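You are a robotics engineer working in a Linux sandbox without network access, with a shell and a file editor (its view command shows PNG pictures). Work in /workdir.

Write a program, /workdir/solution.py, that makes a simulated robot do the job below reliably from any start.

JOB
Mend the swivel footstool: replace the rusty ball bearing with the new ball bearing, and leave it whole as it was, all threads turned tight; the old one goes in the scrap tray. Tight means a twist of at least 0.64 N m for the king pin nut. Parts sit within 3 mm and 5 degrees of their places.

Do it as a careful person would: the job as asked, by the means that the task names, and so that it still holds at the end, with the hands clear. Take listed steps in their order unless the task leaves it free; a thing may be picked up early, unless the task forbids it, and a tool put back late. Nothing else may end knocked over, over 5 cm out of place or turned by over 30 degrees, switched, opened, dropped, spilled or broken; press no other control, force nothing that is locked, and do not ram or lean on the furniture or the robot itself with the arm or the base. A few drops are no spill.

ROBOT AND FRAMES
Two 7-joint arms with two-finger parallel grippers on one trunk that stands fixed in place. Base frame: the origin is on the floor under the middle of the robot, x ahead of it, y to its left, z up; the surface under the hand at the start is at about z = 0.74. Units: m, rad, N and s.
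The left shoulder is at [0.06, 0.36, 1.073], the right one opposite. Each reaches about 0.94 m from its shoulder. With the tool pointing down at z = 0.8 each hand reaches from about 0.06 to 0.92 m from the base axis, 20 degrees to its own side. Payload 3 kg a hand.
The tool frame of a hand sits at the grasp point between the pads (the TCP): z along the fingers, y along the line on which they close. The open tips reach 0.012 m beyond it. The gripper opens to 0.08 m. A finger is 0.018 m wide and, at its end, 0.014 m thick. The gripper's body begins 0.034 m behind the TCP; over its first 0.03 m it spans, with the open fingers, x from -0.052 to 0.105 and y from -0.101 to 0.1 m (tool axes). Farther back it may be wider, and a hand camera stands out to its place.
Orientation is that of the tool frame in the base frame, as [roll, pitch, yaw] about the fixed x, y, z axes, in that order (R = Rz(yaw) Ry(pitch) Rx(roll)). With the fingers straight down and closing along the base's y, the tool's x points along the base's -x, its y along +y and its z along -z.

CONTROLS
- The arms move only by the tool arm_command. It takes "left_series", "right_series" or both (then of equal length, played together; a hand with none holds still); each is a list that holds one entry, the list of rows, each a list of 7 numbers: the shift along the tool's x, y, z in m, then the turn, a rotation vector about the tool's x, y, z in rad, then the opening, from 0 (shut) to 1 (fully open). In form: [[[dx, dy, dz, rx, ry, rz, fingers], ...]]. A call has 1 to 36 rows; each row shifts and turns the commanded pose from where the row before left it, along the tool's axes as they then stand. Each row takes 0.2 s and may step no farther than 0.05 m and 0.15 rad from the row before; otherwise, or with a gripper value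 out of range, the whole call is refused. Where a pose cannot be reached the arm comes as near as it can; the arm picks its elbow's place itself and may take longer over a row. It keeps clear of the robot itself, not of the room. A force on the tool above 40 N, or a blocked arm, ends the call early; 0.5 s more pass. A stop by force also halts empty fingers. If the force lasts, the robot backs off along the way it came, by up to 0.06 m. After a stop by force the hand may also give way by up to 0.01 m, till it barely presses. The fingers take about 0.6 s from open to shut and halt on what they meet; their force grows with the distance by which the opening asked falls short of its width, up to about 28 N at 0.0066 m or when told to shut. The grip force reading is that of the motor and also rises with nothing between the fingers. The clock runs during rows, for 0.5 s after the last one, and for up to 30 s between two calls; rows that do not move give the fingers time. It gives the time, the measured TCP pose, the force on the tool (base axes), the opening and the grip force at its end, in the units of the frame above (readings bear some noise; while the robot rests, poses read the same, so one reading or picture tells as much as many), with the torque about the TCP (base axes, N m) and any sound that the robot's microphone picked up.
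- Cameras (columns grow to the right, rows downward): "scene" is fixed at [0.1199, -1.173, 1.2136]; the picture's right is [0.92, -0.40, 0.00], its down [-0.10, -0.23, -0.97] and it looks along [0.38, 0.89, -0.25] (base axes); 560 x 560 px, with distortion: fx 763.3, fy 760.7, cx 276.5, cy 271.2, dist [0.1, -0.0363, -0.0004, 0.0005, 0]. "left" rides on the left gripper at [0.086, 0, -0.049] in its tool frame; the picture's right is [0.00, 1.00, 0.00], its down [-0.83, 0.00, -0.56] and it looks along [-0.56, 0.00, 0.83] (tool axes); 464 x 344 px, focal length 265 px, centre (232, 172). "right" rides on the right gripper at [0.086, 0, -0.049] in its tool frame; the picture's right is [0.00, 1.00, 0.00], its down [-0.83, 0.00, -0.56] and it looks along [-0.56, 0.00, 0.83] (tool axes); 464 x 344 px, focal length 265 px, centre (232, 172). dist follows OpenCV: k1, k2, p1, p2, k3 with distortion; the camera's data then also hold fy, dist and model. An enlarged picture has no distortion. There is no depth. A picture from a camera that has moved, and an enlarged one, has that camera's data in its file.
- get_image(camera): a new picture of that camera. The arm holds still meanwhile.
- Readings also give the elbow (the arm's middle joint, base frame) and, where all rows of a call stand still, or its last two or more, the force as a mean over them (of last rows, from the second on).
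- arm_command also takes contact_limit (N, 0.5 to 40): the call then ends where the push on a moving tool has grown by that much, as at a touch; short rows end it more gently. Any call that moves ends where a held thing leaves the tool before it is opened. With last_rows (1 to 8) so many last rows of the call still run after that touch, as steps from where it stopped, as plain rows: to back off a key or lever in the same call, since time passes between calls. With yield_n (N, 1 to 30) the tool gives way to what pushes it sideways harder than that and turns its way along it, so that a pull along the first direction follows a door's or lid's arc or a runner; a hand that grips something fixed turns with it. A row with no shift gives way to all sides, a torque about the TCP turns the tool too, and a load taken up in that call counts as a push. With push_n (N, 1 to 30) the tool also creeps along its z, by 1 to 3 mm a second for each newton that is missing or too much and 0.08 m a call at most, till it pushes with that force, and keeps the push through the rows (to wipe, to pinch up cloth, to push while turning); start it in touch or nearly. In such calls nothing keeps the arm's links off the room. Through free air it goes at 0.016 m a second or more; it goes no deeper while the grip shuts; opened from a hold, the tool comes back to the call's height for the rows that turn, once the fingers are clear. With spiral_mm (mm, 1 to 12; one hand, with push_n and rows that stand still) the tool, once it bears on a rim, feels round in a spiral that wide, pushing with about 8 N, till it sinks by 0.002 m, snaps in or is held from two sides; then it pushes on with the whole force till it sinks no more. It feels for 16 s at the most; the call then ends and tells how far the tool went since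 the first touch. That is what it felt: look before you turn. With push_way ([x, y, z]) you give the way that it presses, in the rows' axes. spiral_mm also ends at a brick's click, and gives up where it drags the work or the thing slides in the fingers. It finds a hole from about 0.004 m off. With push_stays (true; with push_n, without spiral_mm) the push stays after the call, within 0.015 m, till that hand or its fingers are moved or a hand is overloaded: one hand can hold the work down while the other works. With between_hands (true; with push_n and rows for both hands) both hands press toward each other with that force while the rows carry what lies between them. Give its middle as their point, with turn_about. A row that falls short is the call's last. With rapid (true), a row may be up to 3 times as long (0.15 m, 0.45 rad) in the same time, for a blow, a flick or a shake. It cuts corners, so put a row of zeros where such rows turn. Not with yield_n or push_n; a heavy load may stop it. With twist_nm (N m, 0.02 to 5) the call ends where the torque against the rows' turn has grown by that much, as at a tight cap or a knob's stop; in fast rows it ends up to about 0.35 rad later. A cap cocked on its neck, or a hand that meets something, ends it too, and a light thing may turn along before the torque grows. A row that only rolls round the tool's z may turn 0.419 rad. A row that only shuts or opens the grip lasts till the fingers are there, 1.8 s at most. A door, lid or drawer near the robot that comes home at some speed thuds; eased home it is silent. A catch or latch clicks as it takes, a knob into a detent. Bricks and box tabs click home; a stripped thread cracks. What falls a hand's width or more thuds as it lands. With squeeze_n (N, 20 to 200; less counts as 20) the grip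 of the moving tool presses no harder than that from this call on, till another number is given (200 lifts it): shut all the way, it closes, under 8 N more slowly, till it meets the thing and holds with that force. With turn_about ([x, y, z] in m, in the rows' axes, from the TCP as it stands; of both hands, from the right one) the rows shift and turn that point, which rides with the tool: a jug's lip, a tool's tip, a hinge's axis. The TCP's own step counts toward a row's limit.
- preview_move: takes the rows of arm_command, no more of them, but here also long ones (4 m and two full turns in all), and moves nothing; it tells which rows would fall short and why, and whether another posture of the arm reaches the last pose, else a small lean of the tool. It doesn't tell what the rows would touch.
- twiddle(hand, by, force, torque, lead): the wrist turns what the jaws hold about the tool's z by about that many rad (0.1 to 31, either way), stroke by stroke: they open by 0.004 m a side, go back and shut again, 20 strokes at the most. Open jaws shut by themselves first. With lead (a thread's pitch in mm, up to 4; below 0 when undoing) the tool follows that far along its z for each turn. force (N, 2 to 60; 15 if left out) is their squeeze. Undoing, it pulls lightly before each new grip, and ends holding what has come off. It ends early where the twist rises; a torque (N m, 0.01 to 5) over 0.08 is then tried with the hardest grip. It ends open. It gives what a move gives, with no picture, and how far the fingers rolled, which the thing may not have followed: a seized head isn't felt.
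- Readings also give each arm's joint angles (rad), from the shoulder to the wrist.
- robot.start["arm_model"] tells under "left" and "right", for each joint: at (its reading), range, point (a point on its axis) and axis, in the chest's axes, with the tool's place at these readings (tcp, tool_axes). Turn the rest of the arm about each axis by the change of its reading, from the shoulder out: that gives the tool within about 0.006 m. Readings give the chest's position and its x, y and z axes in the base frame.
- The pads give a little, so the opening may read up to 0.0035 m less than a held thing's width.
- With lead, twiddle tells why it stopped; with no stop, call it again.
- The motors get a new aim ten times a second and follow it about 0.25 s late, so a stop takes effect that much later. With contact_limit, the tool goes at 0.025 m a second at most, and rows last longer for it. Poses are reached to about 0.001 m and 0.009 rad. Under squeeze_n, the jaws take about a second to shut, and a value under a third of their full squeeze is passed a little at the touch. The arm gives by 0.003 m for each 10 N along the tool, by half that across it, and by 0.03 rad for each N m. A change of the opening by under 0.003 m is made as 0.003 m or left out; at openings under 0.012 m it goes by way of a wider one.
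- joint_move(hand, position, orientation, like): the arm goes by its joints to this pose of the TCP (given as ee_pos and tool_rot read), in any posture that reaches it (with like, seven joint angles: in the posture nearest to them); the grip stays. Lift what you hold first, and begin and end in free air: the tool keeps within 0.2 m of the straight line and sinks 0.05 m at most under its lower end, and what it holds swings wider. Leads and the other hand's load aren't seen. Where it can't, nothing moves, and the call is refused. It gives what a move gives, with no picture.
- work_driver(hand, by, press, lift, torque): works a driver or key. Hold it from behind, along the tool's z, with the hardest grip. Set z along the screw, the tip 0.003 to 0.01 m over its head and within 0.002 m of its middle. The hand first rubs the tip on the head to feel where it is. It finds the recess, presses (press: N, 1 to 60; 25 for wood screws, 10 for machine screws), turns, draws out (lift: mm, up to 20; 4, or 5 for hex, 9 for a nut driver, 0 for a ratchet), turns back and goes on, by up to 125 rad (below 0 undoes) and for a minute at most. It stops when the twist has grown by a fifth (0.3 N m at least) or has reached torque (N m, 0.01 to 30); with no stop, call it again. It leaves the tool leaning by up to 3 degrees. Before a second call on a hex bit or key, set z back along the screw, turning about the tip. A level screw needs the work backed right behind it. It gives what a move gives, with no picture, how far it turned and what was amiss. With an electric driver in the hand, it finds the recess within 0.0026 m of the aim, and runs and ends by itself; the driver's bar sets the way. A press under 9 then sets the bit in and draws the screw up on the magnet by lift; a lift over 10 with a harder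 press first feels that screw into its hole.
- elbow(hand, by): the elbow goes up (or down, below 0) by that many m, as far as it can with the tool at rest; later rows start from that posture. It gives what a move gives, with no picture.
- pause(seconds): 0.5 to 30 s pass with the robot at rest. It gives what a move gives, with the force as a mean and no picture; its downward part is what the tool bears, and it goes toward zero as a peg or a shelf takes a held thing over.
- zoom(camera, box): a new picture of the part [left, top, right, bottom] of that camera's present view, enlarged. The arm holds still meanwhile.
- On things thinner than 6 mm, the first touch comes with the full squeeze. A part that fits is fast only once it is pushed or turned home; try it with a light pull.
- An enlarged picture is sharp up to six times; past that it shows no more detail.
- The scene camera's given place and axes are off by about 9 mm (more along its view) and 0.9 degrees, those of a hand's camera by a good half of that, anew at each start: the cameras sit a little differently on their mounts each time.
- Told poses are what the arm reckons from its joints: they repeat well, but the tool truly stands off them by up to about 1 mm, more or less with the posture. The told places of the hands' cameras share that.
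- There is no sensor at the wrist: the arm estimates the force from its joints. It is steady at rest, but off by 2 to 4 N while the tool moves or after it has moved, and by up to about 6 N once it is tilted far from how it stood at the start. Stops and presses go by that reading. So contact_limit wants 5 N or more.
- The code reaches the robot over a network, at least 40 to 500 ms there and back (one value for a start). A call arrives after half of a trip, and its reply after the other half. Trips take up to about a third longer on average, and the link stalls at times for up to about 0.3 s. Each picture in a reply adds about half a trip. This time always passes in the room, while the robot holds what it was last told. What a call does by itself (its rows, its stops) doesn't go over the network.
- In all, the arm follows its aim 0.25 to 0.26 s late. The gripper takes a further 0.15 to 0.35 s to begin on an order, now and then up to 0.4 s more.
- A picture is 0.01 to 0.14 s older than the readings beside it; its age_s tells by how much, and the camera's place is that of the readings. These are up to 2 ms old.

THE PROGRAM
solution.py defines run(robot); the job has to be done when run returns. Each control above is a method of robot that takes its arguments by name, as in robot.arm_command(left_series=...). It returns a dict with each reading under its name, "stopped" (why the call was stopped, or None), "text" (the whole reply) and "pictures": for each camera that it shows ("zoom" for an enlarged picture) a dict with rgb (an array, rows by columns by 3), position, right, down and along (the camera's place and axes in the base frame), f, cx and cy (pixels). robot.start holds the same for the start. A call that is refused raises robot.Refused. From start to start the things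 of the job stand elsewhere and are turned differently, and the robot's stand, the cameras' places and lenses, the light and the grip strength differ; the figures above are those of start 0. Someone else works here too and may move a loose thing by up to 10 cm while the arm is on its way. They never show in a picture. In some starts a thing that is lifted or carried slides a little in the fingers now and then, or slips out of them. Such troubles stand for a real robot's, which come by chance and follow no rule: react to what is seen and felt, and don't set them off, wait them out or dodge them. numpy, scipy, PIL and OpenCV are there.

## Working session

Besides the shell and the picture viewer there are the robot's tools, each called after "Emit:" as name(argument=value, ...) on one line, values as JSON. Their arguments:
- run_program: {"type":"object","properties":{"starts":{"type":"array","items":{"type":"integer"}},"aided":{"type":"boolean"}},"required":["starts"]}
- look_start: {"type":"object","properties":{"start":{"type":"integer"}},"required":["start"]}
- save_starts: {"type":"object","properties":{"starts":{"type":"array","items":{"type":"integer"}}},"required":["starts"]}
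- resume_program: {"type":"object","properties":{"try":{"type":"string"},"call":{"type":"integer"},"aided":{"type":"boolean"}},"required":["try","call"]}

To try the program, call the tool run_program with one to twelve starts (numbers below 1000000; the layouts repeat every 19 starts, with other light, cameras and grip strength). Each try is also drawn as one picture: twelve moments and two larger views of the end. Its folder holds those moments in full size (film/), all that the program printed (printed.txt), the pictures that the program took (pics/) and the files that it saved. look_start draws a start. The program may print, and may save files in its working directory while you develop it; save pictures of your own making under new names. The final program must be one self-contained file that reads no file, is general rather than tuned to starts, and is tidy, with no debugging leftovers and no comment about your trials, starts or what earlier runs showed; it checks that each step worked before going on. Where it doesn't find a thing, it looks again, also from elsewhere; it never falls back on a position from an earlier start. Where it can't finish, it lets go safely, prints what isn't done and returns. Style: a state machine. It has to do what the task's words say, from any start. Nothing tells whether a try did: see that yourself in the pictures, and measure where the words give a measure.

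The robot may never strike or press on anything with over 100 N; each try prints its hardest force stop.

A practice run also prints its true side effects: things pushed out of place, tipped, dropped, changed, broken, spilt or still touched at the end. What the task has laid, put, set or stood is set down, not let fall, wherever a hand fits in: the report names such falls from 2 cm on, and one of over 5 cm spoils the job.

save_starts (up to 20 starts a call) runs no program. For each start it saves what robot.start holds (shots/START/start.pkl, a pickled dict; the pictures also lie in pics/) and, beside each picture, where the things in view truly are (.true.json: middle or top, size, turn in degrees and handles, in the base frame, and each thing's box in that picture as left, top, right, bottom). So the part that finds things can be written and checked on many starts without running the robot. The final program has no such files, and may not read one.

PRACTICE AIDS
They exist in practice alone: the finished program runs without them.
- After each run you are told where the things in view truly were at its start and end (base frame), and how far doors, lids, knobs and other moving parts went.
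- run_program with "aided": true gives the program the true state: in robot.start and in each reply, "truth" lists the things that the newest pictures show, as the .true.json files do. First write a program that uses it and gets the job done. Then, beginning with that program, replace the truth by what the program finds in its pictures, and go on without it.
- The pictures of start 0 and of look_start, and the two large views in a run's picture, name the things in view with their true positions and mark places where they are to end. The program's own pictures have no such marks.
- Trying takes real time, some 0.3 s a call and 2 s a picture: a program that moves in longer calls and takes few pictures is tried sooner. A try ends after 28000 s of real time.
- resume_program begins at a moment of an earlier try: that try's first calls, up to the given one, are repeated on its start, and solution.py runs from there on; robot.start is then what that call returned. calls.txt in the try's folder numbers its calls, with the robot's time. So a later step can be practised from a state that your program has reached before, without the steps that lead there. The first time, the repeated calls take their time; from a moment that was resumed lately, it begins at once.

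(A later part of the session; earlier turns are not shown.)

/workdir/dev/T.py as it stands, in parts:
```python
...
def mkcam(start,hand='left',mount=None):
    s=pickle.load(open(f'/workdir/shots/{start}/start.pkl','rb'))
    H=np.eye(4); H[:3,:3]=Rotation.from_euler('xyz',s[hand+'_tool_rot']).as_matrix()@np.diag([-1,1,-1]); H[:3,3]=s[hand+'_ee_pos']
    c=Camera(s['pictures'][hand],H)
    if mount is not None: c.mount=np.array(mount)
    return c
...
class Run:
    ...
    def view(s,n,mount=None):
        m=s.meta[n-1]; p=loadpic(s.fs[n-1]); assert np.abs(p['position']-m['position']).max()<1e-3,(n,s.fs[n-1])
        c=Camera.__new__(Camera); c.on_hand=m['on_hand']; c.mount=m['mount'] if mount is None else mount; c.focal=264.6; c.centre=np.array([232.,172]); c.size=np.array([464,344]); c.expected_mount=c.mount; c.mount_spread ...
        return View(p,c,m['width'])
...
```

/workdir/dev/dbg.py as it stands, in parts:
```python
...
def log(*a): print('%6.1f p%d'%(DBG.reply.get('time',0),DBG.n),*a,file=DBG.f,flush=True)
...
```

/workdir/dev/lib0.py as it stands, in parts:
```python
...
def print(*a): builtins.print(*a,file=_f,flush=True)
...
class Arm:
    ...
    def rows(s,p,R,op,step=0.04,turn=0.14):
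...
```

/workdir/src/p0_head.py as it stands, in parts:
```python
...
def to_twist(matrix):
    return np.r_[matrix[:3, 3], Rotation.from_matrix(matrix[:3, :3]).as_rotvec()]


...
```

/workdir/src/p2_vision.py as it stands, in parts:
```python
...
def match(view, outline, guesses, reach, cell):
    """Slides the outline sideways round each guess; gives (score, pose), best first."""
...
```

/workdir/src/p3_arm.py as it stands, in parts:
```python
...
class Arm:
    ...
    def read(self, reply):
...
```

View /tmp/a.png

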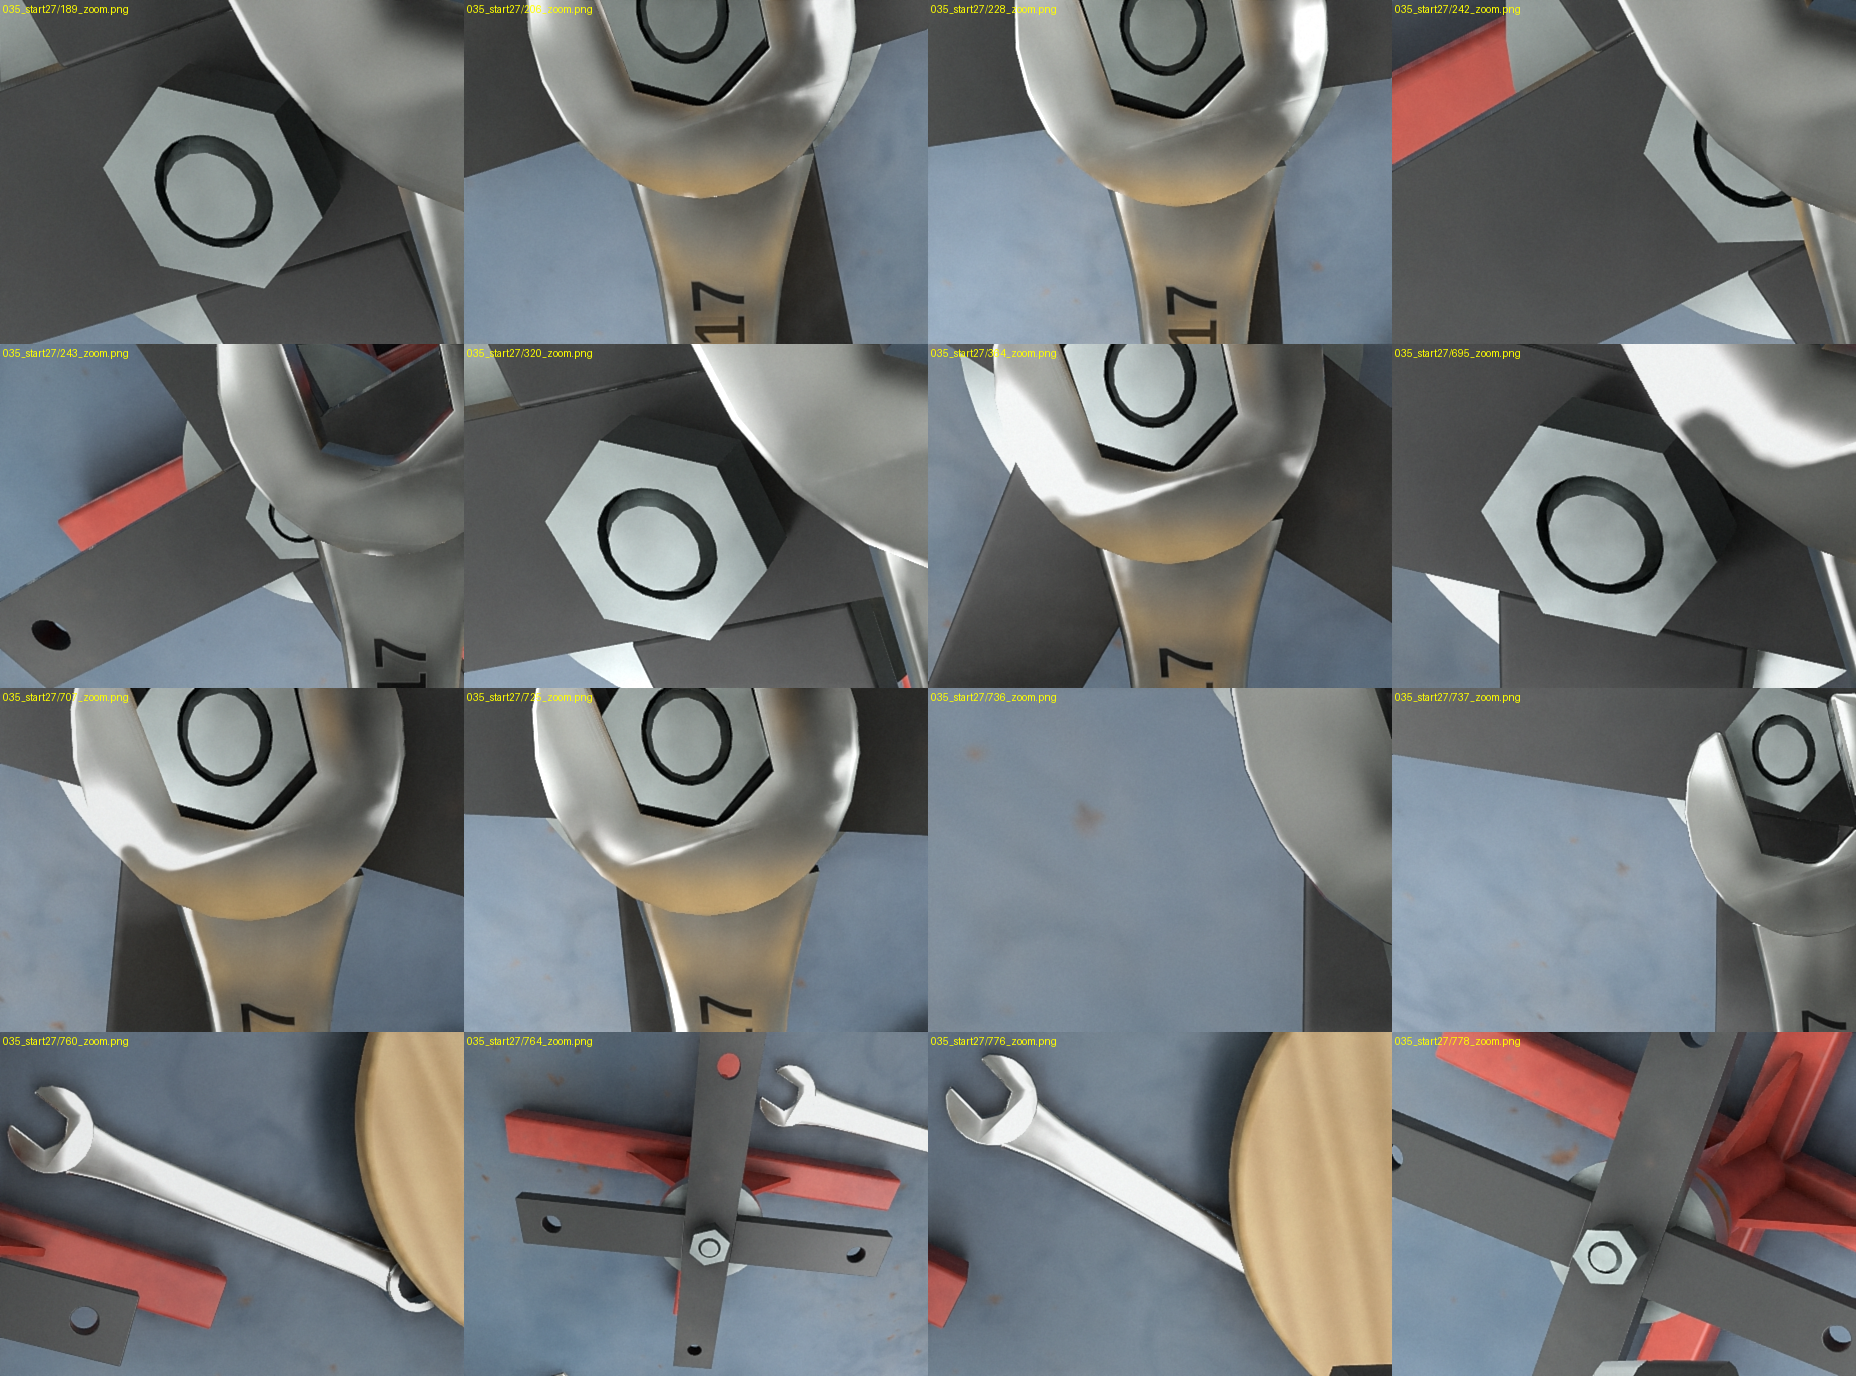

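```bash
cd /workdir && for s in 2 20 29; do echo == $s; grep -E "SETBACK|STOP|SHORT|REACH|STUCK|twists|strokes|jaw|drag|calibrated|FINISH|END|eased|sight left (nut|base)|grip spanner|candidate|STATE (loosen|tighten|unscrew)" runs/035_start$s/log.txt | awk '$1+0>140 || /^1/' | cut -c1-250; done
```

```text
== 2
 140.8 p45 sight left nut (784.3 165.9 885.1|40.3° t0.1) q0.98 off [-0.  -0.4 -0.3] TRUE(785 167 880 -19.0° tilt 0)
 143.1 p47 sight left nut (784.8 165.6 885.3|40.2° t0.1) q0.99 off [ 0.5 -0.4 -0.1] TRUE(785 167 880 -19.0° tilt 0)
 147.0 p49 sight left nut (784.3 166.1 884.3|40.8° t0.1) q0.90 off [-0.1  0.1 -1.1] TRUE(785 167 880 -19.0° tilt 0)
 152.3 p51 sight left nut (784.3 166.5 884.8|40.8° t0.3) q0.99 off [-0.1  0.4 -0.5] TRUE(785 167 880 -19.0° tilt 0)
 152.3 p51 calibrated left [ -1.6   -0.8  -15.22  -8.8    3.13  -2.19] (784.3 166.0 885.4|40.7° t0.1) [0.93, 0.86, 0.98, 0.99, 0.9, 1.0]
 157.3 p52 sight left base (785.2 165.1 769.3|-19.5° t0.3) q0.55 off [ 0.9 -0.9 -0.7] TRUE(785 167 812 -19.0° tilt 0)
 157.3 p52 STATE loosen_nut call 115 real 246 rss 116
 177.4 p54 right STOP stopped in row 8 (right hand): the held thing left the tool; the commanded pose is now the measured one (558.3 -209.3 779.9|104.3° t0.3) [ 0.  -2.1 -2.2]
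 177.4 p54 SETBACK the spanner slipped out of the fingers 
 186.0 p55 candidate spanner (587.0 -285.4 749.5|-72.8° t2.0) q0.78
 209.3 p58 grip spanner (-81.5 -3.3 -11.3|-179.9° t4.1) q0.97 slide [ 0.4 -1.1  0. ] -4.0° w 0.017 TRUE(468 10 779 -137.0° tilt 1)
 224.1 p59 STATE loosen_nut call 153 real 339 rss 116
 245.7 p62 STATE loosen_nut call 165 real 368 rss 116
 247.6 p64 grip spanner (-82.2 -3.6 -4.9|-179.7° t2.2) q0.97 slide [ 0.5 -0.4 -0.2] 2.0° w 0.017 TRUE(467 10 927 -136.0° tilt 1)
 247.6 p64 strokes [(20, 45)] failed 0
 253.0 p66 sight left nut (784.7 165.8 885.0|40.7° t0.3) q0.95 off [ 0.3 -0.2 -0.3] TRUE(785 167 880 -19.0° tilt 0)
 253.0 p66 strokes [(20, 45)] failed 0
 257.1 p68 grip spanner (-82.2 -3.7 -5.1|179.8° t2.0) q0.95 slide [-0.  -0.8  0. ] -0.1° w 0.017 TRUE(844 265 899 -125.0° tilt 3)
 267.9 p68 jaw in 1.4 [ 1.1  1.4 -1.2]
 267.9 p70 grip spanner (-82.1 -3.8 -4.7|179.5° t2.3) q0.89 slide [ 0.2 -0.5  0. ] 0.3° w 0.017 TRUE(836 245 884 -124.0° tilt 3)
 267.9 p70 jaw offset [ 0.66  0.93 -0.25] turn 0.0
 298.9 p70 twists [0.   0.87 1.34 1.25 1.43 1.15 0.79 0.68 0.43 0.44 0.2  0.17 0.16 0.15 0.15] to 45.0° right [-3.4 -7.9 30.6] widths [0. 0. 0. 0. 0. 0. 0. 0. 0. 0. 0. 0. 0. 0.]
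 299.9 p70 eased 0.017 [-0.8 -0.1  1.1] [ 0.08  0.02 -0.06]
 299.9 p72 grip spanner (-82.1 -3.9 -4.2|179.4° t2.6) q0.98 slide [ 0.2 -0.8  0. ] 0.6° w 0.017 TRUE(767 258 885 -79.0° tilt 3)
 308.4 p72 STATE unscrew_nut call 213 real 555 rss 116
 318.4 p73 grip spanner (-82.1 -4.0 -4.2|-179.7° t2.7) q0.95 slide [ 0.1  0.4 -0. ] 0.7° w 0.017 TRUE(500 532 785 -158.0° tilt 2)
 333.3 p75 sight left nut (784.7 166.0 885.0|24.5° t0.3) q0.96 off [ 0.1  0.2 -0.1] TRUE(785 167 880 24.0° tilt 0)
 381.5 p76 sight left nut (784.4 165.9 887.2|3.3° t0.2) q0.96 off [-0.3 -0.1  0.2] TRUE(785 167 882 123.0° tilt 0)
 381.5 p76 STATE unscrew_nut call 236 real 664 rss 116
 382.9 p77 sight left nut (784.9 165.9 886.9|3.3° t0.3) q0.98 off [ 0.5  0.  -0.2] TRUE(785 167 882 123.0° tilt 0)
 461.2 p78 sight left nut (784.5 165.7 890.3|3.0° t0.3) q0.96 off [-0.4 -0.2  1.4] TRUE(784 167 885 -117.0° tilt 0)
 461.2 p78 STATE unscrew_nut call 246 real 786 rss 116
 461.2 p79 sight left nut (784.4 165.7 890.5|3.1° t0.3) q0.97 off [-0.1  0.   0.2] TRUE(784 167 885 -117.0° tilt 0)
 533.4 p79 left STOP it has come off its thread and is still held (784.5 167.2 901.0|92.4° t0.9) [-0.5 -0.7 -0.3]
 549.5 p81 sight left nut (488.9 394.6 749.1|-25.5° t0.4) q0.93 off [-1.7 -0.2  0.9] TRUE(489 395 744 -85.0° tilt 0)
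 567.5 p82 left STOP stopped in row 10 (left hand): the held thing left the tool; the commanded pose is now the measured one (535.0 244.0 935.7|-13.6° t0.7) [0.3 0.4 0.2]
 567.5 p82 SETBACK the cross slipped out of the fingers 
 570.4 p84 candidate cross (541.5 208.9 750.4|31.6° t0.7) q0.77
 819.1 p114 left STOP stopped in row 3 (left hand): it sank and bears again, or is held from two sides; the commanded pose is now the measured one (784.2 165.5 881.0|-97.4° t0.1) [ 0.5  0.  -0.1]
 830.9 p117 sight left nut (488.9 394.8 748.9|-25.5° t0.4) q0.92 off [-0.   0.1  0.7] TRUE(489 395 744 -85.0° tilt 0)
 880.1 p121 sight left nut (782.8 165.8 892.1|-0.9° t0.3) q0.95 off [-0.7 -0.7 -0.8] TRUE(783 167 887 59.0° tilt 0)
 955.7 p122 sight left nut (781.8 165.3 888.3|42.0° t0.2) q0.92 off [-1.  -0.5 -0.7] TRUE(782 167 883 -138.0° tilt 0)
 955.7 p123 sight left nut (781.8 165.3 888.4|41.9° t0.3) q0.90 off [0.1 0.  0. ] TRUE(782 167 883 -138.0° tilt 0)
1019.7 p123 left STOP the twist at the wrist rose to the torque asked for (782.3 166.3 890.5|-93.0° t0.7) [-0.7 -0.3  0.6]
1026.8 p124 sight left nut (781.6 165.6 885.0|57.6° t0.3) q0.94 off [-0.2  0.2 -0.3] TRUE(782 166 880 118.0° tilt 0)
1026.8 p124 STATE tighten_nut call 488 real 1680 rss 128
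1042.7 p126 STATE tighten_nut call 497 real 1698 rss 128
1044.6 p127 grip spanner (-81.8 -3.3 -5.2|179.8° t1.7) q0.90 slide [ 0.3 -0.7  0. ] 1.6° w 0.017 TRUE(499 532 927 -158.0° tilt 1)
1044.6 p127 strokes [(36, -36)] failed 0
1049.6 p129 sight left nut (781.5 165.1 885.0|57.5° t0.3) q0.89 off [-0.1 -0.4 -0.1] TRUE(782 166 880 118.0° tilt 0)
1049.6 p129 strokes [(37, -36)] failed 0
1053.7 p131 grip spanner (-82.0 -3.6 -4.9|-179.9° t1.9) q0.97 slide [-0.2  0.1  0. ] 0.2° w 0.017 TRUE(809 277 899 -107.0° tilt 3)
1065.6 p131 jaw in 1.5 [ 1.8  2.4 -1.3]
1065.6 p133 grip spanner (-81.9 -4.2 -4.5|-179.7° t2.2) q0.91 slide [ 0.1 -0.4 -0. ] 0.3° w 0.017 TRUE(808 255 883 -107.0° tilt 3)
1065.6 p133 jaw offset [ 1.05  1.21 -0.17] turn 0.5
1090.5 p133 twists [0.   0.18 0.54 0.91 0.96 1.04 1.29 1.03 1.27 1.44] to 20.6° right [ 1.8  2.9 30.9] widths [0.  0.  0.  0.  0.  0.4 0.4 0.4 0.4]
1092.7 p133 eased 0.017 [-3.6  0.7  0. ] [-0.07 -0.01 -0.35]
1092.7 p135 grip spanner (-82.0 -4.2 -4.4|179.7° t2.2) q0.96 slide [-0.  -1.1 -0. ] 0.3° w 0.017 TRUE(833 244 884 -124.0° tilt 2)
1110.2 p137 sight left nut (781.6 165.2 885.0|42.6° t0.3) q0.90 off [0.1 0.1 0.1] TRUE(782 166 880 102.0° tilt 0)
1110.2 p137 jaw offset [ 1.18  1.   -0.03] turn -1.9
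1117.4 p138 grip spanner (-83.4 -3.9 -6.0|179.9° t1.1) q0.97 slide [-1.5 -0.5  0.1] -0.8° w 0.017 TRUE(469 2 782 169.0° tilt 2)
1154.6 p141 grip spanner (-81.6 -3.0 -6.8|179.7° t0.4) q0.95 slide [ 0.5 -1.7  0. ] 0.3° w 0.017 TRUE(557 -199 785 -75.0° tilt 1)
1174.1 p143 sight left nut (781.7 165.2 884.9|42.5° t0.2) q0.97 off [ 0.1 -0.  -0.5] TRUE(782 166 880 102.0° tilt 0)
1178.2 p144 sight left base (782.0 164.9 769.3|-19.5° t0.3) q0.57 off [ 0.3 -0.3 -0.7] TRUE(782 166 812 -19.0° tilt 0)
1222.5 p149 FINISH []
1222.5 p149 END real 2016
== 20
 141.1 p40 sight left nut (572.0 244.9 884.9|4.3° t0.3) q0.98 off [-0.3 -0.6 -0.1] TRUE(572 247 880 5.0° tilt 0)
 145.4 p42 sight left nut (572.0 245.4 885.1|4.2° t0.2) q0.99 off [0.  0.1 0.1] TRUE(572 247 880 5.0° tilt 0)
 148.1 p44 sight left nut (572.5 245.4 885.1|4.2° t0.2) q0.97 off [0.6 0.1 0.1] TRUE(572 247 880 5.0° tilt 0)
 152.3 p46 sight left nut (572.1 245.7 883.6|4.3° t0.2) q0.91 off [ 0.1  0.3 -1.4] TRUE(572 247 880 5.0° tilt 0)
 156.6 p47 sight left nut (572.4 245.5 884.1|4.3° t0.3) q0.94 off [ 0.5  0.1 -0.9] TRUE(572 247 880 5.0° tilt 0)
 159.7 p49 sight left nut (572.4 246.0 884.3|4.3° t0.3) q0.92 off [ 0.4  0.6 -0.7] TRUE(572 247 880 5.0° tilt 0)
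 159.7 p49 calibrated left [  0.09   8.23 -18.1   -5.53   1.82  -7.54] (572.1 245.4 885.0|4.4° t0.1) [0.94, 0.97, 0.91, 0.97, 0.91, 0.94, 0.88]
 166.3 p50 sight left base (570.1 245.9 769.3|4.4° t0.4) q0.56 off [-1.9  0.5 -0.7] TRUE(572 247 812 5.0° tilt 0)
 166.3 p50 STATE loosen_nut call 111 real 259 rss 116
 194.5 p54 grip spanner (-82.6 -2.8 -5.8|179.9° t1.2) q0.91 slide [-0.1 -1.  -0. ] 1.0° w 0.0171 TRUE(466 -2 785 133.0° tilt 1)
 224.2 p57 STATE loosen_nut call 142 real 340 rss 116
 226.2 p59 grip spanner (-83.5 -3.6 -5.5|-179.7° t1.5) q0.88 slide [-0.9 -0.1  0. ] 1.5° w 0.0171 TRUE(465 -2 927 134.0° tilt 1)
 226.2 p59 strokes [(30, 32), (-30, 45)] failed 0
 232.5 p61 sight left nut (572.2 245.5 884.0|64.4° t0.3) q0.94 off [ 0.1  0.1 -1. ] TRUE(572 247 880 5.0° tilt 0)
 232.5 p61 strokes [(30, 32), (-30, 45)] failed 0
 237.1 p63 grip spanner (-83.7 -3.8 -5.3|179.9° t1.6) q0.94 slide [-0.1 -0.7  0. ] 0.1° w 0.0171 TRUE(587 360 898 -101.0° tilt 3)
 254.5 p63 jaw in 1.4 [-0.2  8.3  0.5]
 254.5 p65 grip spanner (-83.6 -4.3 -4.5|179.5° t2.1) q0.90 slide [ 0.2 -1.   0. ] 0.5° w 0.0171 TRUE(588 338 883 -100.0° tilt 2)
 254.5 p65 jaw offset [1.05 1.15 0.11] turn -0.1
 284.5 p65 twists [0.   0.8  1.46 1.49 1.39 1.11 0.65 0.74 0.47 0.25 0.19] to 32.4° right [-3.3 -7.3 32.3] widths [0.  0.1 0.1 0.1 0.1 0.  0.  0.  0.  0. ]
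 285.7 p65 eased 0.0171 [ 1.5 -1.2  0.4] [0.1  0.13 0.14]
 285.7 p67 grip spanner (-83.5 -4.0 -4.5|179.6° t2.2) q0.93 slide [ 0.3 -0.6 -0. ] 0.6° w 0.0171 TRUE(537 333 884 -68.0° tilt 2)
 294.8 p67 STATE unscrew_nut call 192 real 544 rss 116
 306.4 p68 grip spanner (-83.4 -4.1 -4.9|179.8° t1.8) q0.89 slide [ 0.4 -0.4  0. ] 0.2° w 0.0171 TRUE(769 485 785 -169.0° tilt 2)
 320.9 p70 sight left nut (572.8 245.4 884.1|35.1° t0.3) q0.94 off [ 0.6 -0.1  0.1] TRUE(572 247 880 35.0° tilt 0)
 380.2 p71 sight left nut (573.0 245.4 886.2|13.0° t0.2) q0.95 off [0.2 0.1 0. ] TRUE(573 247 882 133.0° tilt 0)
 380.2 p71 STATE unscrew_nut call 216 real 679 rss 116
 380.2 p72 sight left nut (573.0 245.4 886.1|13.1° t0.2) q0.96 off [ 0. -0. -0.] TRUE(573 247 882 133.0° tilt 0)
 463.3 p73 sight left nut (573.0 245.3 890.1|30.0° t0.3) q0.97 off [ 0.  -0.1  2. ] TRUE(573 246 885 -30.0° tilt 0)
 463.3 p73 STATE unscrew_nut call 223 real 807 rss 116
 463.3 p74 sight left nut (573.0 245.3 890.0|30.0° t0.3) q0.96 off [ 0. -0. -0.] TRUE(573 246 885 -30.0° tilt 0)
 528.1 p74 left STOP it has come off its thread and is still held (572.4 246.7 900.3|89.9° t0.1) [0.8 0.1 2.5]
 545.0 p76 sight left nut (759.0 379.3 748.6|-28.4° t0.3) q0.91 off [-0.4 -0.1  0.4] TRUE(759 381 744 -28.0° tilt 0)
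 810.7 p112 sight left nut (759.2 379.4 748.3|-28.4° t0.3) q0.91 off [0.2 0.1 0.1] TRUE(759 381 744 -28.0° tilt 0)
 862.2 p116 sight left nut (571.5 245.0 891.3|2.6° t0.3) q0.94 off [-0.9 -1.2 -0.5] TRUE(571 246 887 123.0° tilt 0)
 935.1 p117 sight left nut (571.5 245.0 887.6|45.8° t0.3) q0.89 off [ 0.   0.  -0.7] TRUE(571 246 883 -74.0° tilt 0)
 935.1 p118 sight left nut (571.6 245.0 887.5|45.8° t0.4) q0.88 off [ 0.1 -0.  -0.1] TRUE(571 246 883 -74.0° tilt 0)
 993.5 p119 sight left nut (571.1 245.4 884.6|48.2° t0.2) q0.92 off [-0.5  0.5 -0.4] TRUE(571 246 880 -72.0° tilt 0)
 993.5 p120 sight left nut (571.1 245.4 884.7|48.2° t0.2) q0.93 off [-0.   0.   0.1] TRUE(571 246 880 -72.0° tilt 0)
1016.4 p120 left STOP the twist at the wrist rose to the torque asked for (571.3 246.4 890.2|-150.4° t0.1) [0.6 0.  0.2]
1025.3 p121 sight left nut (571.2 245.1 884.1|2.4° t0.3) q0.92 off [ 0.2 -0.3 -0.9] TRUE(571 246 880 -178.0° tilt 0)
1025.3 p121 STATE tighten_nut call 457 real 1681 rss 116
1042.5 p123 STATE tighten_nut call 467 real 1700 rss 116
1044.5 p125 grip spanner (-82.3 -3.7 -5.6|179.3° t1.0) q0.90 slide [ 0.5 -0.8  0. ] 1.1° w 0.0171 TRUE(769 486 927 -169.0° tilt 1)
1044.5 p125 strokes [(29, -50)] failed 0
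1049.5 p127 sight left nut (570.7 245.4 884.3|62.3° t0.3) q0.96 off [-0.5  0.3  0.1] TRUE(571 246 880 -178.0° tilt 0)
1049.5 p127 strokes [(29, -50)] failed 0
1054.1 p129 grip spanner (-82.6 -3.7 -5.1|178.9° t1.3) q0.98 slide [-0.2 -0.5  0. ] 0.3° w 0.0171 TRUE(588 360 899 -102.0° tilt 2)
1069.2 p129 jaw in 1.3 [ 1.6  6.8 -0.6]
1069.2 p131 grip spanner (-82.5 -3.9 -4.7|178.7° t1.6) q0.93 slide [ 0.1 -0.6  0. ] 0.3° w 0.0171 TRUE(589 338 884 -102.0° tilt 3)
1069.2 p131 jaw offset [ 0.68  1.11 -0.07] turn -0.0
1092.3 p131 twists [0.   0.12 0.48 0.78 1.04 1.18 1.22] to 17.2° right [ 1.4  0.5 32. ] widths [0.  0.  0.1 0.1 0.1 0.1]
1093.6 p131 eased 0.0171 [1.3 0.6 1.1] [-0.03 -0.09  0.2 ]
1093.6 p133 grip spanner (-82.3 -4.5 -4.5|178.5° t1.7) q0.88 slide [ 0.3 -1.4 -0. ] 0.4° w 0.0171 TRUE(610 331 884 -115.0° tilt 3)
1111.7 p135 sight left nut (570.9 245.2 884.3|-8.8° t0.3) q0.94 off [ 0.2 -0.2  0.1] TRUE(571 246 880 171.0° tilt 0)
1111.7 p135 jaw offset [-0.4   1.11  0.3 ] turn -3.3
1119.8 p137 grip spanner (-82.4 -4.4 -4.3|179.2° t1.9) q0.89 slide [ 0.2 -0.3 -0. ] 0.5° w 0.0171 TRUE(467 -2 785 139.0° tilt 2)
1161.9 p141 grip spanner (-81.8 -2.6 -6.5|-179.9° t0.6) q0.93 slide [ 0.5 -0.9  0. ] 1.0° w 0.0171 TRUE(588 -32 784 -85.0° tilt 1)
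1180.1 p143 sight left nut (571.0 244.9 884.2|51.2° t0.2) q0.88 off [ 0.2 -0.3 -0.8] TRUE(571 246 880 171.0° tilt 0)
1183.4 p144 sight left base (568.9 245.8 769.3|4.5° t0.4) q0.59 off [-2.1  0.8 -0.7] TRUE(571 246 812 5.0° tilt 0)
1225.6 p149 FINISH []
1225.6 p149 END real 2024
== 29
 140.8 p54 sight left nut (639.4 353.3 885.0|-0.8° t0.2) q0.95 off [0.5 0.4 0.2] TRUE(641 352 880 -121.0° tilt 0)
 144.7 p56 sight left nut (638.4 353.1 883.4|-1.0° t0.4) q0.87 off [-0.5  0.2 -1.4] TRUE(641 352 880 -121.0° tilt 0)
 148.7 p58 sight left nut (638.8 353.1 884.0|-1.0° t0.2) q0.93 off [-0.1  0.1 -0.8] TRUE(641 352 880 -121.0° tilt 0)
 151.8 p60 sight left nut (638.9 353.7 883.9|-0.8° t0.1) q1.00 off [ 0.   0.7 -0.9] TRUE(641 352 880 -121.0° tilt 0)
 151.8 p60 calibrated left [ 2.38  7.93  7.15 -5.12  0.65 -1.87] (638.8 353.0 884.8|-0.9° t0.1) [0.82, 0.66, 1.0, 0.95, 0.87, 0.93, 0.98]
 156.9 p61 sight left base (637.9 351.3 770.2|-121.1° t0.6) q0.59 off [-1.  -1.6  0.2] TRUE(641 352 812 -121.0° tilt 0)
 156.9 p61 STATE loosen_nut call 122 real 249 rss 117
 172.4 p64 STATE loosen_nut call 132 real 270 rss 117
 174.3 p66 grip spanner (-84.7 -1.1 -4.6|179.9° t1.6) q0.62 slide [-2.  -0.4 -0. ] 1.4° w 0.0172 TRUE(578 14 927 -117.0° tilt 1)
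 174.3 p66 strokes [(24, 45), (-36, 45)] failed 0
 179.8 p68 sight left nut (639.3 353.1 884.0|-0.8° t0.1) q0.91 off [ 0.4  0.1 -0.8] TRUE(641 352 880 -121.0° tilt 0)
 179.8 p68 strokes [(23, 45), (-37, 45)] failed 0
 183.9 p70 grip spanner (-84.5 -1.4 -5.1|179.8° t1.3) q0.62 slide [ 0.1 -0.3 -0. ] -0.3° w 0.0172 TRUE(667 466 898 -106.0° tilt 2)
 205.1 p70 jaw in 0.6 [-0.9 -0.1 -1. ]
 205.1 p72 grip spanner (-84.7 -1.3 -4.1|179.7° t1.9) q0.62 slide [-0.1 -0.   0. ] 0.7° w 0.0172 TRUE(666 443 882 -106.0° tilt 2)
 205.1 p72 jaw offset [-0.57  2.82  0.89] turn -0.4
 236.6 p72 twists [0.   0.51 1.33 1.56 1.38 1.33 1.02 0.7  0.59 0.45 0.38 0.28 0.13 0.31 0.44] to 45.0° right [-1.3 -3.4 31.1] widths [0.  0.2 0.2 0.5 0.5 0.2 0.2 0.2 0.2 0.2 0.2 0.2 0.2 0.2]
 237.7 p72 eased 0.0174 [ 0.   0.2 -1.8] [-0.14 -0.01 -0.16]
 237.7 p74 grip spanner (-84.7 -1.0 -4.0|179.8° t2.1) q0.61 slide [-0.1  0.4 -0. ] 0.8° w 0.0174 TRUE(596 435 882 -63.0° tilt 2)
 247.1 p74 STATE unscrew_nut call 185 real 482 rss 117
 260.4 p76 grip spanner (-84.6 -1.4 -3.6|180.0° t2.3) q0.57 slide [-0.   0.2 -0. ] 1.0° w 0.0172 TRUE(419 357 785 121.0° tilt 1)
 275.0 p79 sight left nut (639.3 352.2 884.0|40.9° t0.1) q0.99 off [ 0.  -0.9 -0.1] TRUE(640 351 880 -79.0° tilt 0)
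 325.4 p80 sight left nut (639.3 352.2 885.8|18.6° t0.1) q0.98 off [-0.  -0.  -0.2] TRUE(640 351 882 19.0° tilt 0)
 325.4 p80 STATE unscrew_nut call 211 real 607 rss 117
 326.9 p81 sight left nut (639.3 352.3 885.9|18.6° t0.1) q0.98 off [0.  0.1 0.1] TRUE(640 351 882 19.0° tilt 0)
 407.5 p82 sight left nut (639.5 352.0 889.6|38.3° t0.2) q0.95 off [ 0.2 -0.3  1.7] TRUE(640 351 885 158.0° tilt 0)
 407.5 p82 STATE unscrew_nut call 224 real 745 rss 117
 407.5 p83 sight left nut (639.5 352.0 889.7|38.3° t0.1) q0.94 off [-0.   0.   0.1] TRUE(640 351 885 158.0° tilt 0)
 475.5 p83 left STOP it has come off its thread and is still held (640.3 350.8 901.5|138.2° t0.6) [ 1.6  1.  -0.7]
 493.5 p86 sight left nut (475.3 200.6 748.2|-51.1° t0.2) q0.90 off [-0.8 -0.5  0. ] TRUE(476 200 744 129.0° tilt 0)
 549.9 p93 left STOP stopped in row 8 (left hand): the held thing left the tool; the commanded pose is now the measured one (548.3 142.6 935.2|-23.6° t0.1) [-0.5  1.1  1.6]
 549.9 p93 SETBACK the ring slipped out of the fingers 
 552.7 p95 candidate ring (567.6 188.3 751.3|0.0° t0.4) q0.88
 684.9 p112 left STOP stopped in row 5 (left hand): the held thing left the tool; the commanded pose is now the measured one (567.9 187.6 916.3|75.0° t0.3) [ 2.1  1.1 -0.5]
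 684.9 p112 SETBACK the ring slipped out of the fingers 
 692.2 p114 candidate ring (536.2 210.6 751.3|-0.0° t0.1) q0.90
 766.7 p127 sight left nut (475.1 201.2 748.2|9.0° t0.4) q0.96 off [-0.2  0.6 -0. ] TRUE(476 200 744 129.0° tilt 0)
 816.8 p131 sight left nut (637.7 353.8 891.2|14.4° t0.1) q0.97 off [ 0.4  0.3 -2.5] TRUE(639 353 887 -105.0° tilt 0)
 884.3 p132 sight left nut (637.5 353.4 887.6|-2.8° t0.2) q0.89 off [-0.2 -0.4 -0.6] TRUE(638 352 883 57.0° tilt 0)
 884.3 p133 sight left nut (637.5 353.4 887.7|-2.8° t0.2) q0.90 off [ 0. -0.  0.] TRUE(638 352 883 57.0° tilt 0)
 947.5 p134 sight left nut (637.0 353.2 884.0|28.4° t0.1) q0.99 off [-0.5 -0.3 -0.8] TRUE(638 352 880 -32.0° tilt 0)
 949.0 p135 sight left nut (637.0 353.2 884.2|28.3° t0.1) q0.99 off [0.1 0.  0.1] TRUE(638 352 880 -32.0° tilt 0)
 967.1 p135 left STOP the twist at the wrist rose to the torque asked for (637.2 352.0 889.0|-23.0° t0.2) [ 2.3  1.  -0.6]
 973.2 p136 sight left nut (637.0 352.7 883.9|8.2° t0.2) q0.98 off [-0.1 -0.5 -0.9] TRUE(638 351 880 -52.0° tilt 0)
 973.2 p136 STATE tighten_nut call 472 real 1628 rss 170
 988.8 p139 STATE tighten_nut call 482 real 1646 rss 170
 990.7 p141 grip spanner (-81.8 -2.0 -5.4|-179.8° t1.6) q0.77 slide [ 0.  -0.7 -0. ] 1.6° w 0.0174 TRUE(416 356 927 122.0° tilt 1)
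 990.7 p141 strokes [(33, -50)] failed 0
 997.1 p143 sight left nut (636.7 352.7 884.0|8.2° t0.0) q0.79 off [-0.3  0.1  0.2] TRUE(638 351 880 -52.0° tilt 0)
 997.1 p143 strokes [(32, -50)] failed 0
1001.2 p145 grip spanner (-81.7 -2.0 -5.4|-179.5° t1.7) q0.82 slide [ 0.1  0.4 -0. ] 0.0° w 0.0174 TRUE(645 469 898 -97.0° tilt 3)
1026.3 p145 jaw in 0.1 [2.3 1.3 1.1]
1026.3 p147 grip spanner (-81.5 -1.9 -4.0|-179.7° t2.6) q0.88 slide [ 0.3 -0.  -0. ] 1.0° w 0.0174 TRUE(648 445 883 -97.0° tilt 2)
1026.3 p147 jaw offset [-0.81  2.96  0.75] turn -0.0
1055.8 p147 twists [0.   0.52 0.68 0.9  0.88 1.12 1.14 1.07 1.22 1.17 1.22 1.36] to 24.1° right [ 0.4  0.9 31.6] widths [0.  0.  0.  0.  0.  0.  0.  0.  0.  0.  0.3]
1057.3 p147 eased 0.0174 [ 0.8 -1.  -0.9] [ 0.09 -0.03 -0.06]
1057.3 p149 grip spanner (-81.6 -2.6 -3.5|179.9° t3.0) q0.82 slide [ 0.2 -1.3 -0. ] 1.3° w 0.0174 TRUE(679 436 882 -117.0° tilt 1)
1075.3 p151 sight left nut (636.5 352.0 884.1|-9.8° t0.0) q0.74 off [-0.2 -0.7  0. ] TRUE(638 351 880 -70.0° tilt 0)
1075.3 p151 jaw offset [-0.2   2.67  0.93] turn -2.3
1082.7 p153 grip spanner (-81.8 -2.1 -3.6|179.8° t2.9) q0.82 slide [ 0.  -1.1 -0. ] 1.2° w 0.0174 TRUE(580 16 784 -117.0° tilt 1)
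1097.8 p156 sight left nut (636.7 351.6 883.9|50.3° t0.1) q0.96 off [ 0.3 -0.4 -0.9] TRUE(638 351 880 -70.0° tilt 0)
1100.7 p157 sight left base (636.2 350.3 768.4|-120.7° t0.8) q0.62 off [-0.6 -1.3 -1.6] TRUE(638 351 812 -120.0° tilt 0)
1141.7 p164 FINISH []
1141.7 p164 END real 1954
```

```bash
cd /workdir && cat > /tmp/t.py <<'E'
exec(open('/workdir/dev/T.py').read())
import re
for s in (2,20,27,29):
    r=Run(f'035_start{s}'); rows={'left':[],'right':[]}
    for l in open(r.d+'/log.txt'):
        m=re.match(r'\s*[\d.]+ p(\d+) MOVING \((\S+) (\S+) (\S+)\|(\S+)° t(\S+)\) \((\S+) (\S+) (\S+)\|(\S+)° t(\S+)\)',l)
        if m:
            n=int(m[1]); v=r.view(n); rows[r.meta[n-1]['side']].append((v.hand[:3,:3],v.hand[:3,3]*1000-np.array([float(m[k]) for k in (2,3,4)]),v.hand[:3,3]))
    for side,R in rows.items():
        oh=[m['on_hand'] for m in r.meta if m['side']==side][0]
        if len(R)<4: print(s,side,len(R),oh[:3,3]*1000); continue
        A=np.vstack([np.c_[np.eye(3),-q[0]] for q in R]); b=np.concatenate([q[1] for q in R])
        x=np.linalg.lstsq(np.vstack([A,0.05*np.eye(6)]),np.r_[b,np.zeros(6)],rcond=None)[0]; res=(b-A@x).reshape(-1,3)
        print(s,side,len(R),'c',x[:3],'e',x[3:],'rms',res.std(0),'max',np.abs(res).max(0),'on_hand',oh[:3,3]*1000,'->',oh[:3,3]*1000-x[3:])
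for n in range(19):
    print(n,[ (mkcam(n,h).on_hand[:3,3]*1000).round(1).tolist() for h in ('left','right')], to_twist(mkcam(n).on_hand)[3:])
E
python3 /tmp/t.py; cat runs/035_start27/pics/189_zoom.json
```

```text
2 left 53 c [-1.878 -0.331  0.18 ] e [-1.6   -0.184  0.392] rms [0.155 0.154 0.181] max [0.388 0.384 0.456] on_hand [-87.552  -0.214  49.437] -> [-85.952  -0.03   49.045]
2 right 0 [-85.9    -0.164  48.5  ]
20 left 35 c [-0.489 -1.087 -1.843] e [-0.704 -1.172 -1.663] rms [0.173 0.171 0.256] max [0.411 0.359 0.616] on_hand [-85.401  -1.123  44.601] -> [-84.696   0.05   46.263]
20 right 1 [-85.7    -0.015  48.6  ]
27 left 53 c [-1.878 -0.331  0.18 ] e [-1.6   -0.184  0.392] rms [0.155 0.154 0.181] max [0.388 0.384 0.456] on_hand [-87.552  -0.214  49.437] -> [-85.952  -0.03   49.045]
27 right 0 [-85.9    -0.164  48.5  ]
29 left 51 c [-1.663  1.008  0.462] e [-1.591  1.12   0.553] rms [0.232 0.197 0.193] max [0.793 0.666 0.6  ] on_hand [-88.499   1.233  48.601] -> [-86.909   0.113  48.047]
29 right 3 [-86.1   -0.58  48.3 ]
0 [[-84.4, 1.3, 49.0], [-86.5, 0.6, 48.2]] [1.88  1.881 0.58 ]
1 [[-87.7, 0.8, 49.1], [-85.9, -0.7, 48.4]] [1.883 1.882 0.578]
2 [[-86.1, -0.7, 48.2], [-85.7, -0.1, 48.4]] [1.881 1.879 0.579]
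3 [[-86.7, 1.3, 49.0], [-86.2, -0.1, 48.5]] [1.881 1.882 0.581]
4 [[-86.8, -1.5, 49.0], [-85.8, -0.0, 48.4]] [1.883 1.881 0.58 ]
5 [[-86.5, -1.5, 49.0], [-85.7, -0.1, 48.4]] [1.881 1.883 0.577]
6 [[-87.5, 0.1, 49.3], [-85.8, -0.5, 48.7]] [1.879 1.881 0.577]
7 [[-86.7, 1.0, 49.2], [-86.3, 0.0, 48.4]] [1.879 1.881 0.578]
8 [[-86.9, -1.1, 49.1], [-86.8, 0.1, 47.7]] [1.881 1.883 0.579]
9 [[-87.7, 0.0, 49.5], [-83.4, -0.5, 44.9]] [1.882 1.879 0.582]
10 [[-84.8, -0.6, 49.3], [-86.1, 0.6, 48.6]] [1.882 1.882 0.575]
11 [[-85.6, 2.1, 49.2], [-86.4, 0.1, 48.2]] [1.883 1.881 0.58 ]
12 [[-86.4, 1.5, 49.1], [-86.2, -0.2, 48.6]] [1.881 1.879 0.583]
13 [[-84.3, -0.6, 49.2], [-85.9, 0.2, 48.4]] [1.882 1.879 0.58 ]
14 [[-85.4, -1.3, 49.0], [-85.7, 0.3, 48.3]] [1.88  1.88  0.579]
15 [[-85.4, -1.3, 49.2], [-85.7, 0.0, 48.3]] [1.883 1.881 0.579]
16 [[-87.3, -0.9, 48.9], [-85.9, -0.4, 48.7]] [1.882 1.881 0.576]
17 [[-87.8, -0.1, 49.3], [-86.0, -0.2, 48.1]] [1.883 1.878 0.577]
18 [[-87.2, -0.7, 49.1], [-84.7, -0.2, 47.2]] [1.881 1.882 0.577]
{"position": [0.5407, 0.2437, 0.97], "right": [-0.5184, 0.8551, -0.0007], "down": [0.6987, 0.4241, 0.5762], "along": [0.493, 0.2982, -0.8174], "f": 1083.7, "cx": 631.3, "cy": 499.6, "age_s": 0.032}
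```

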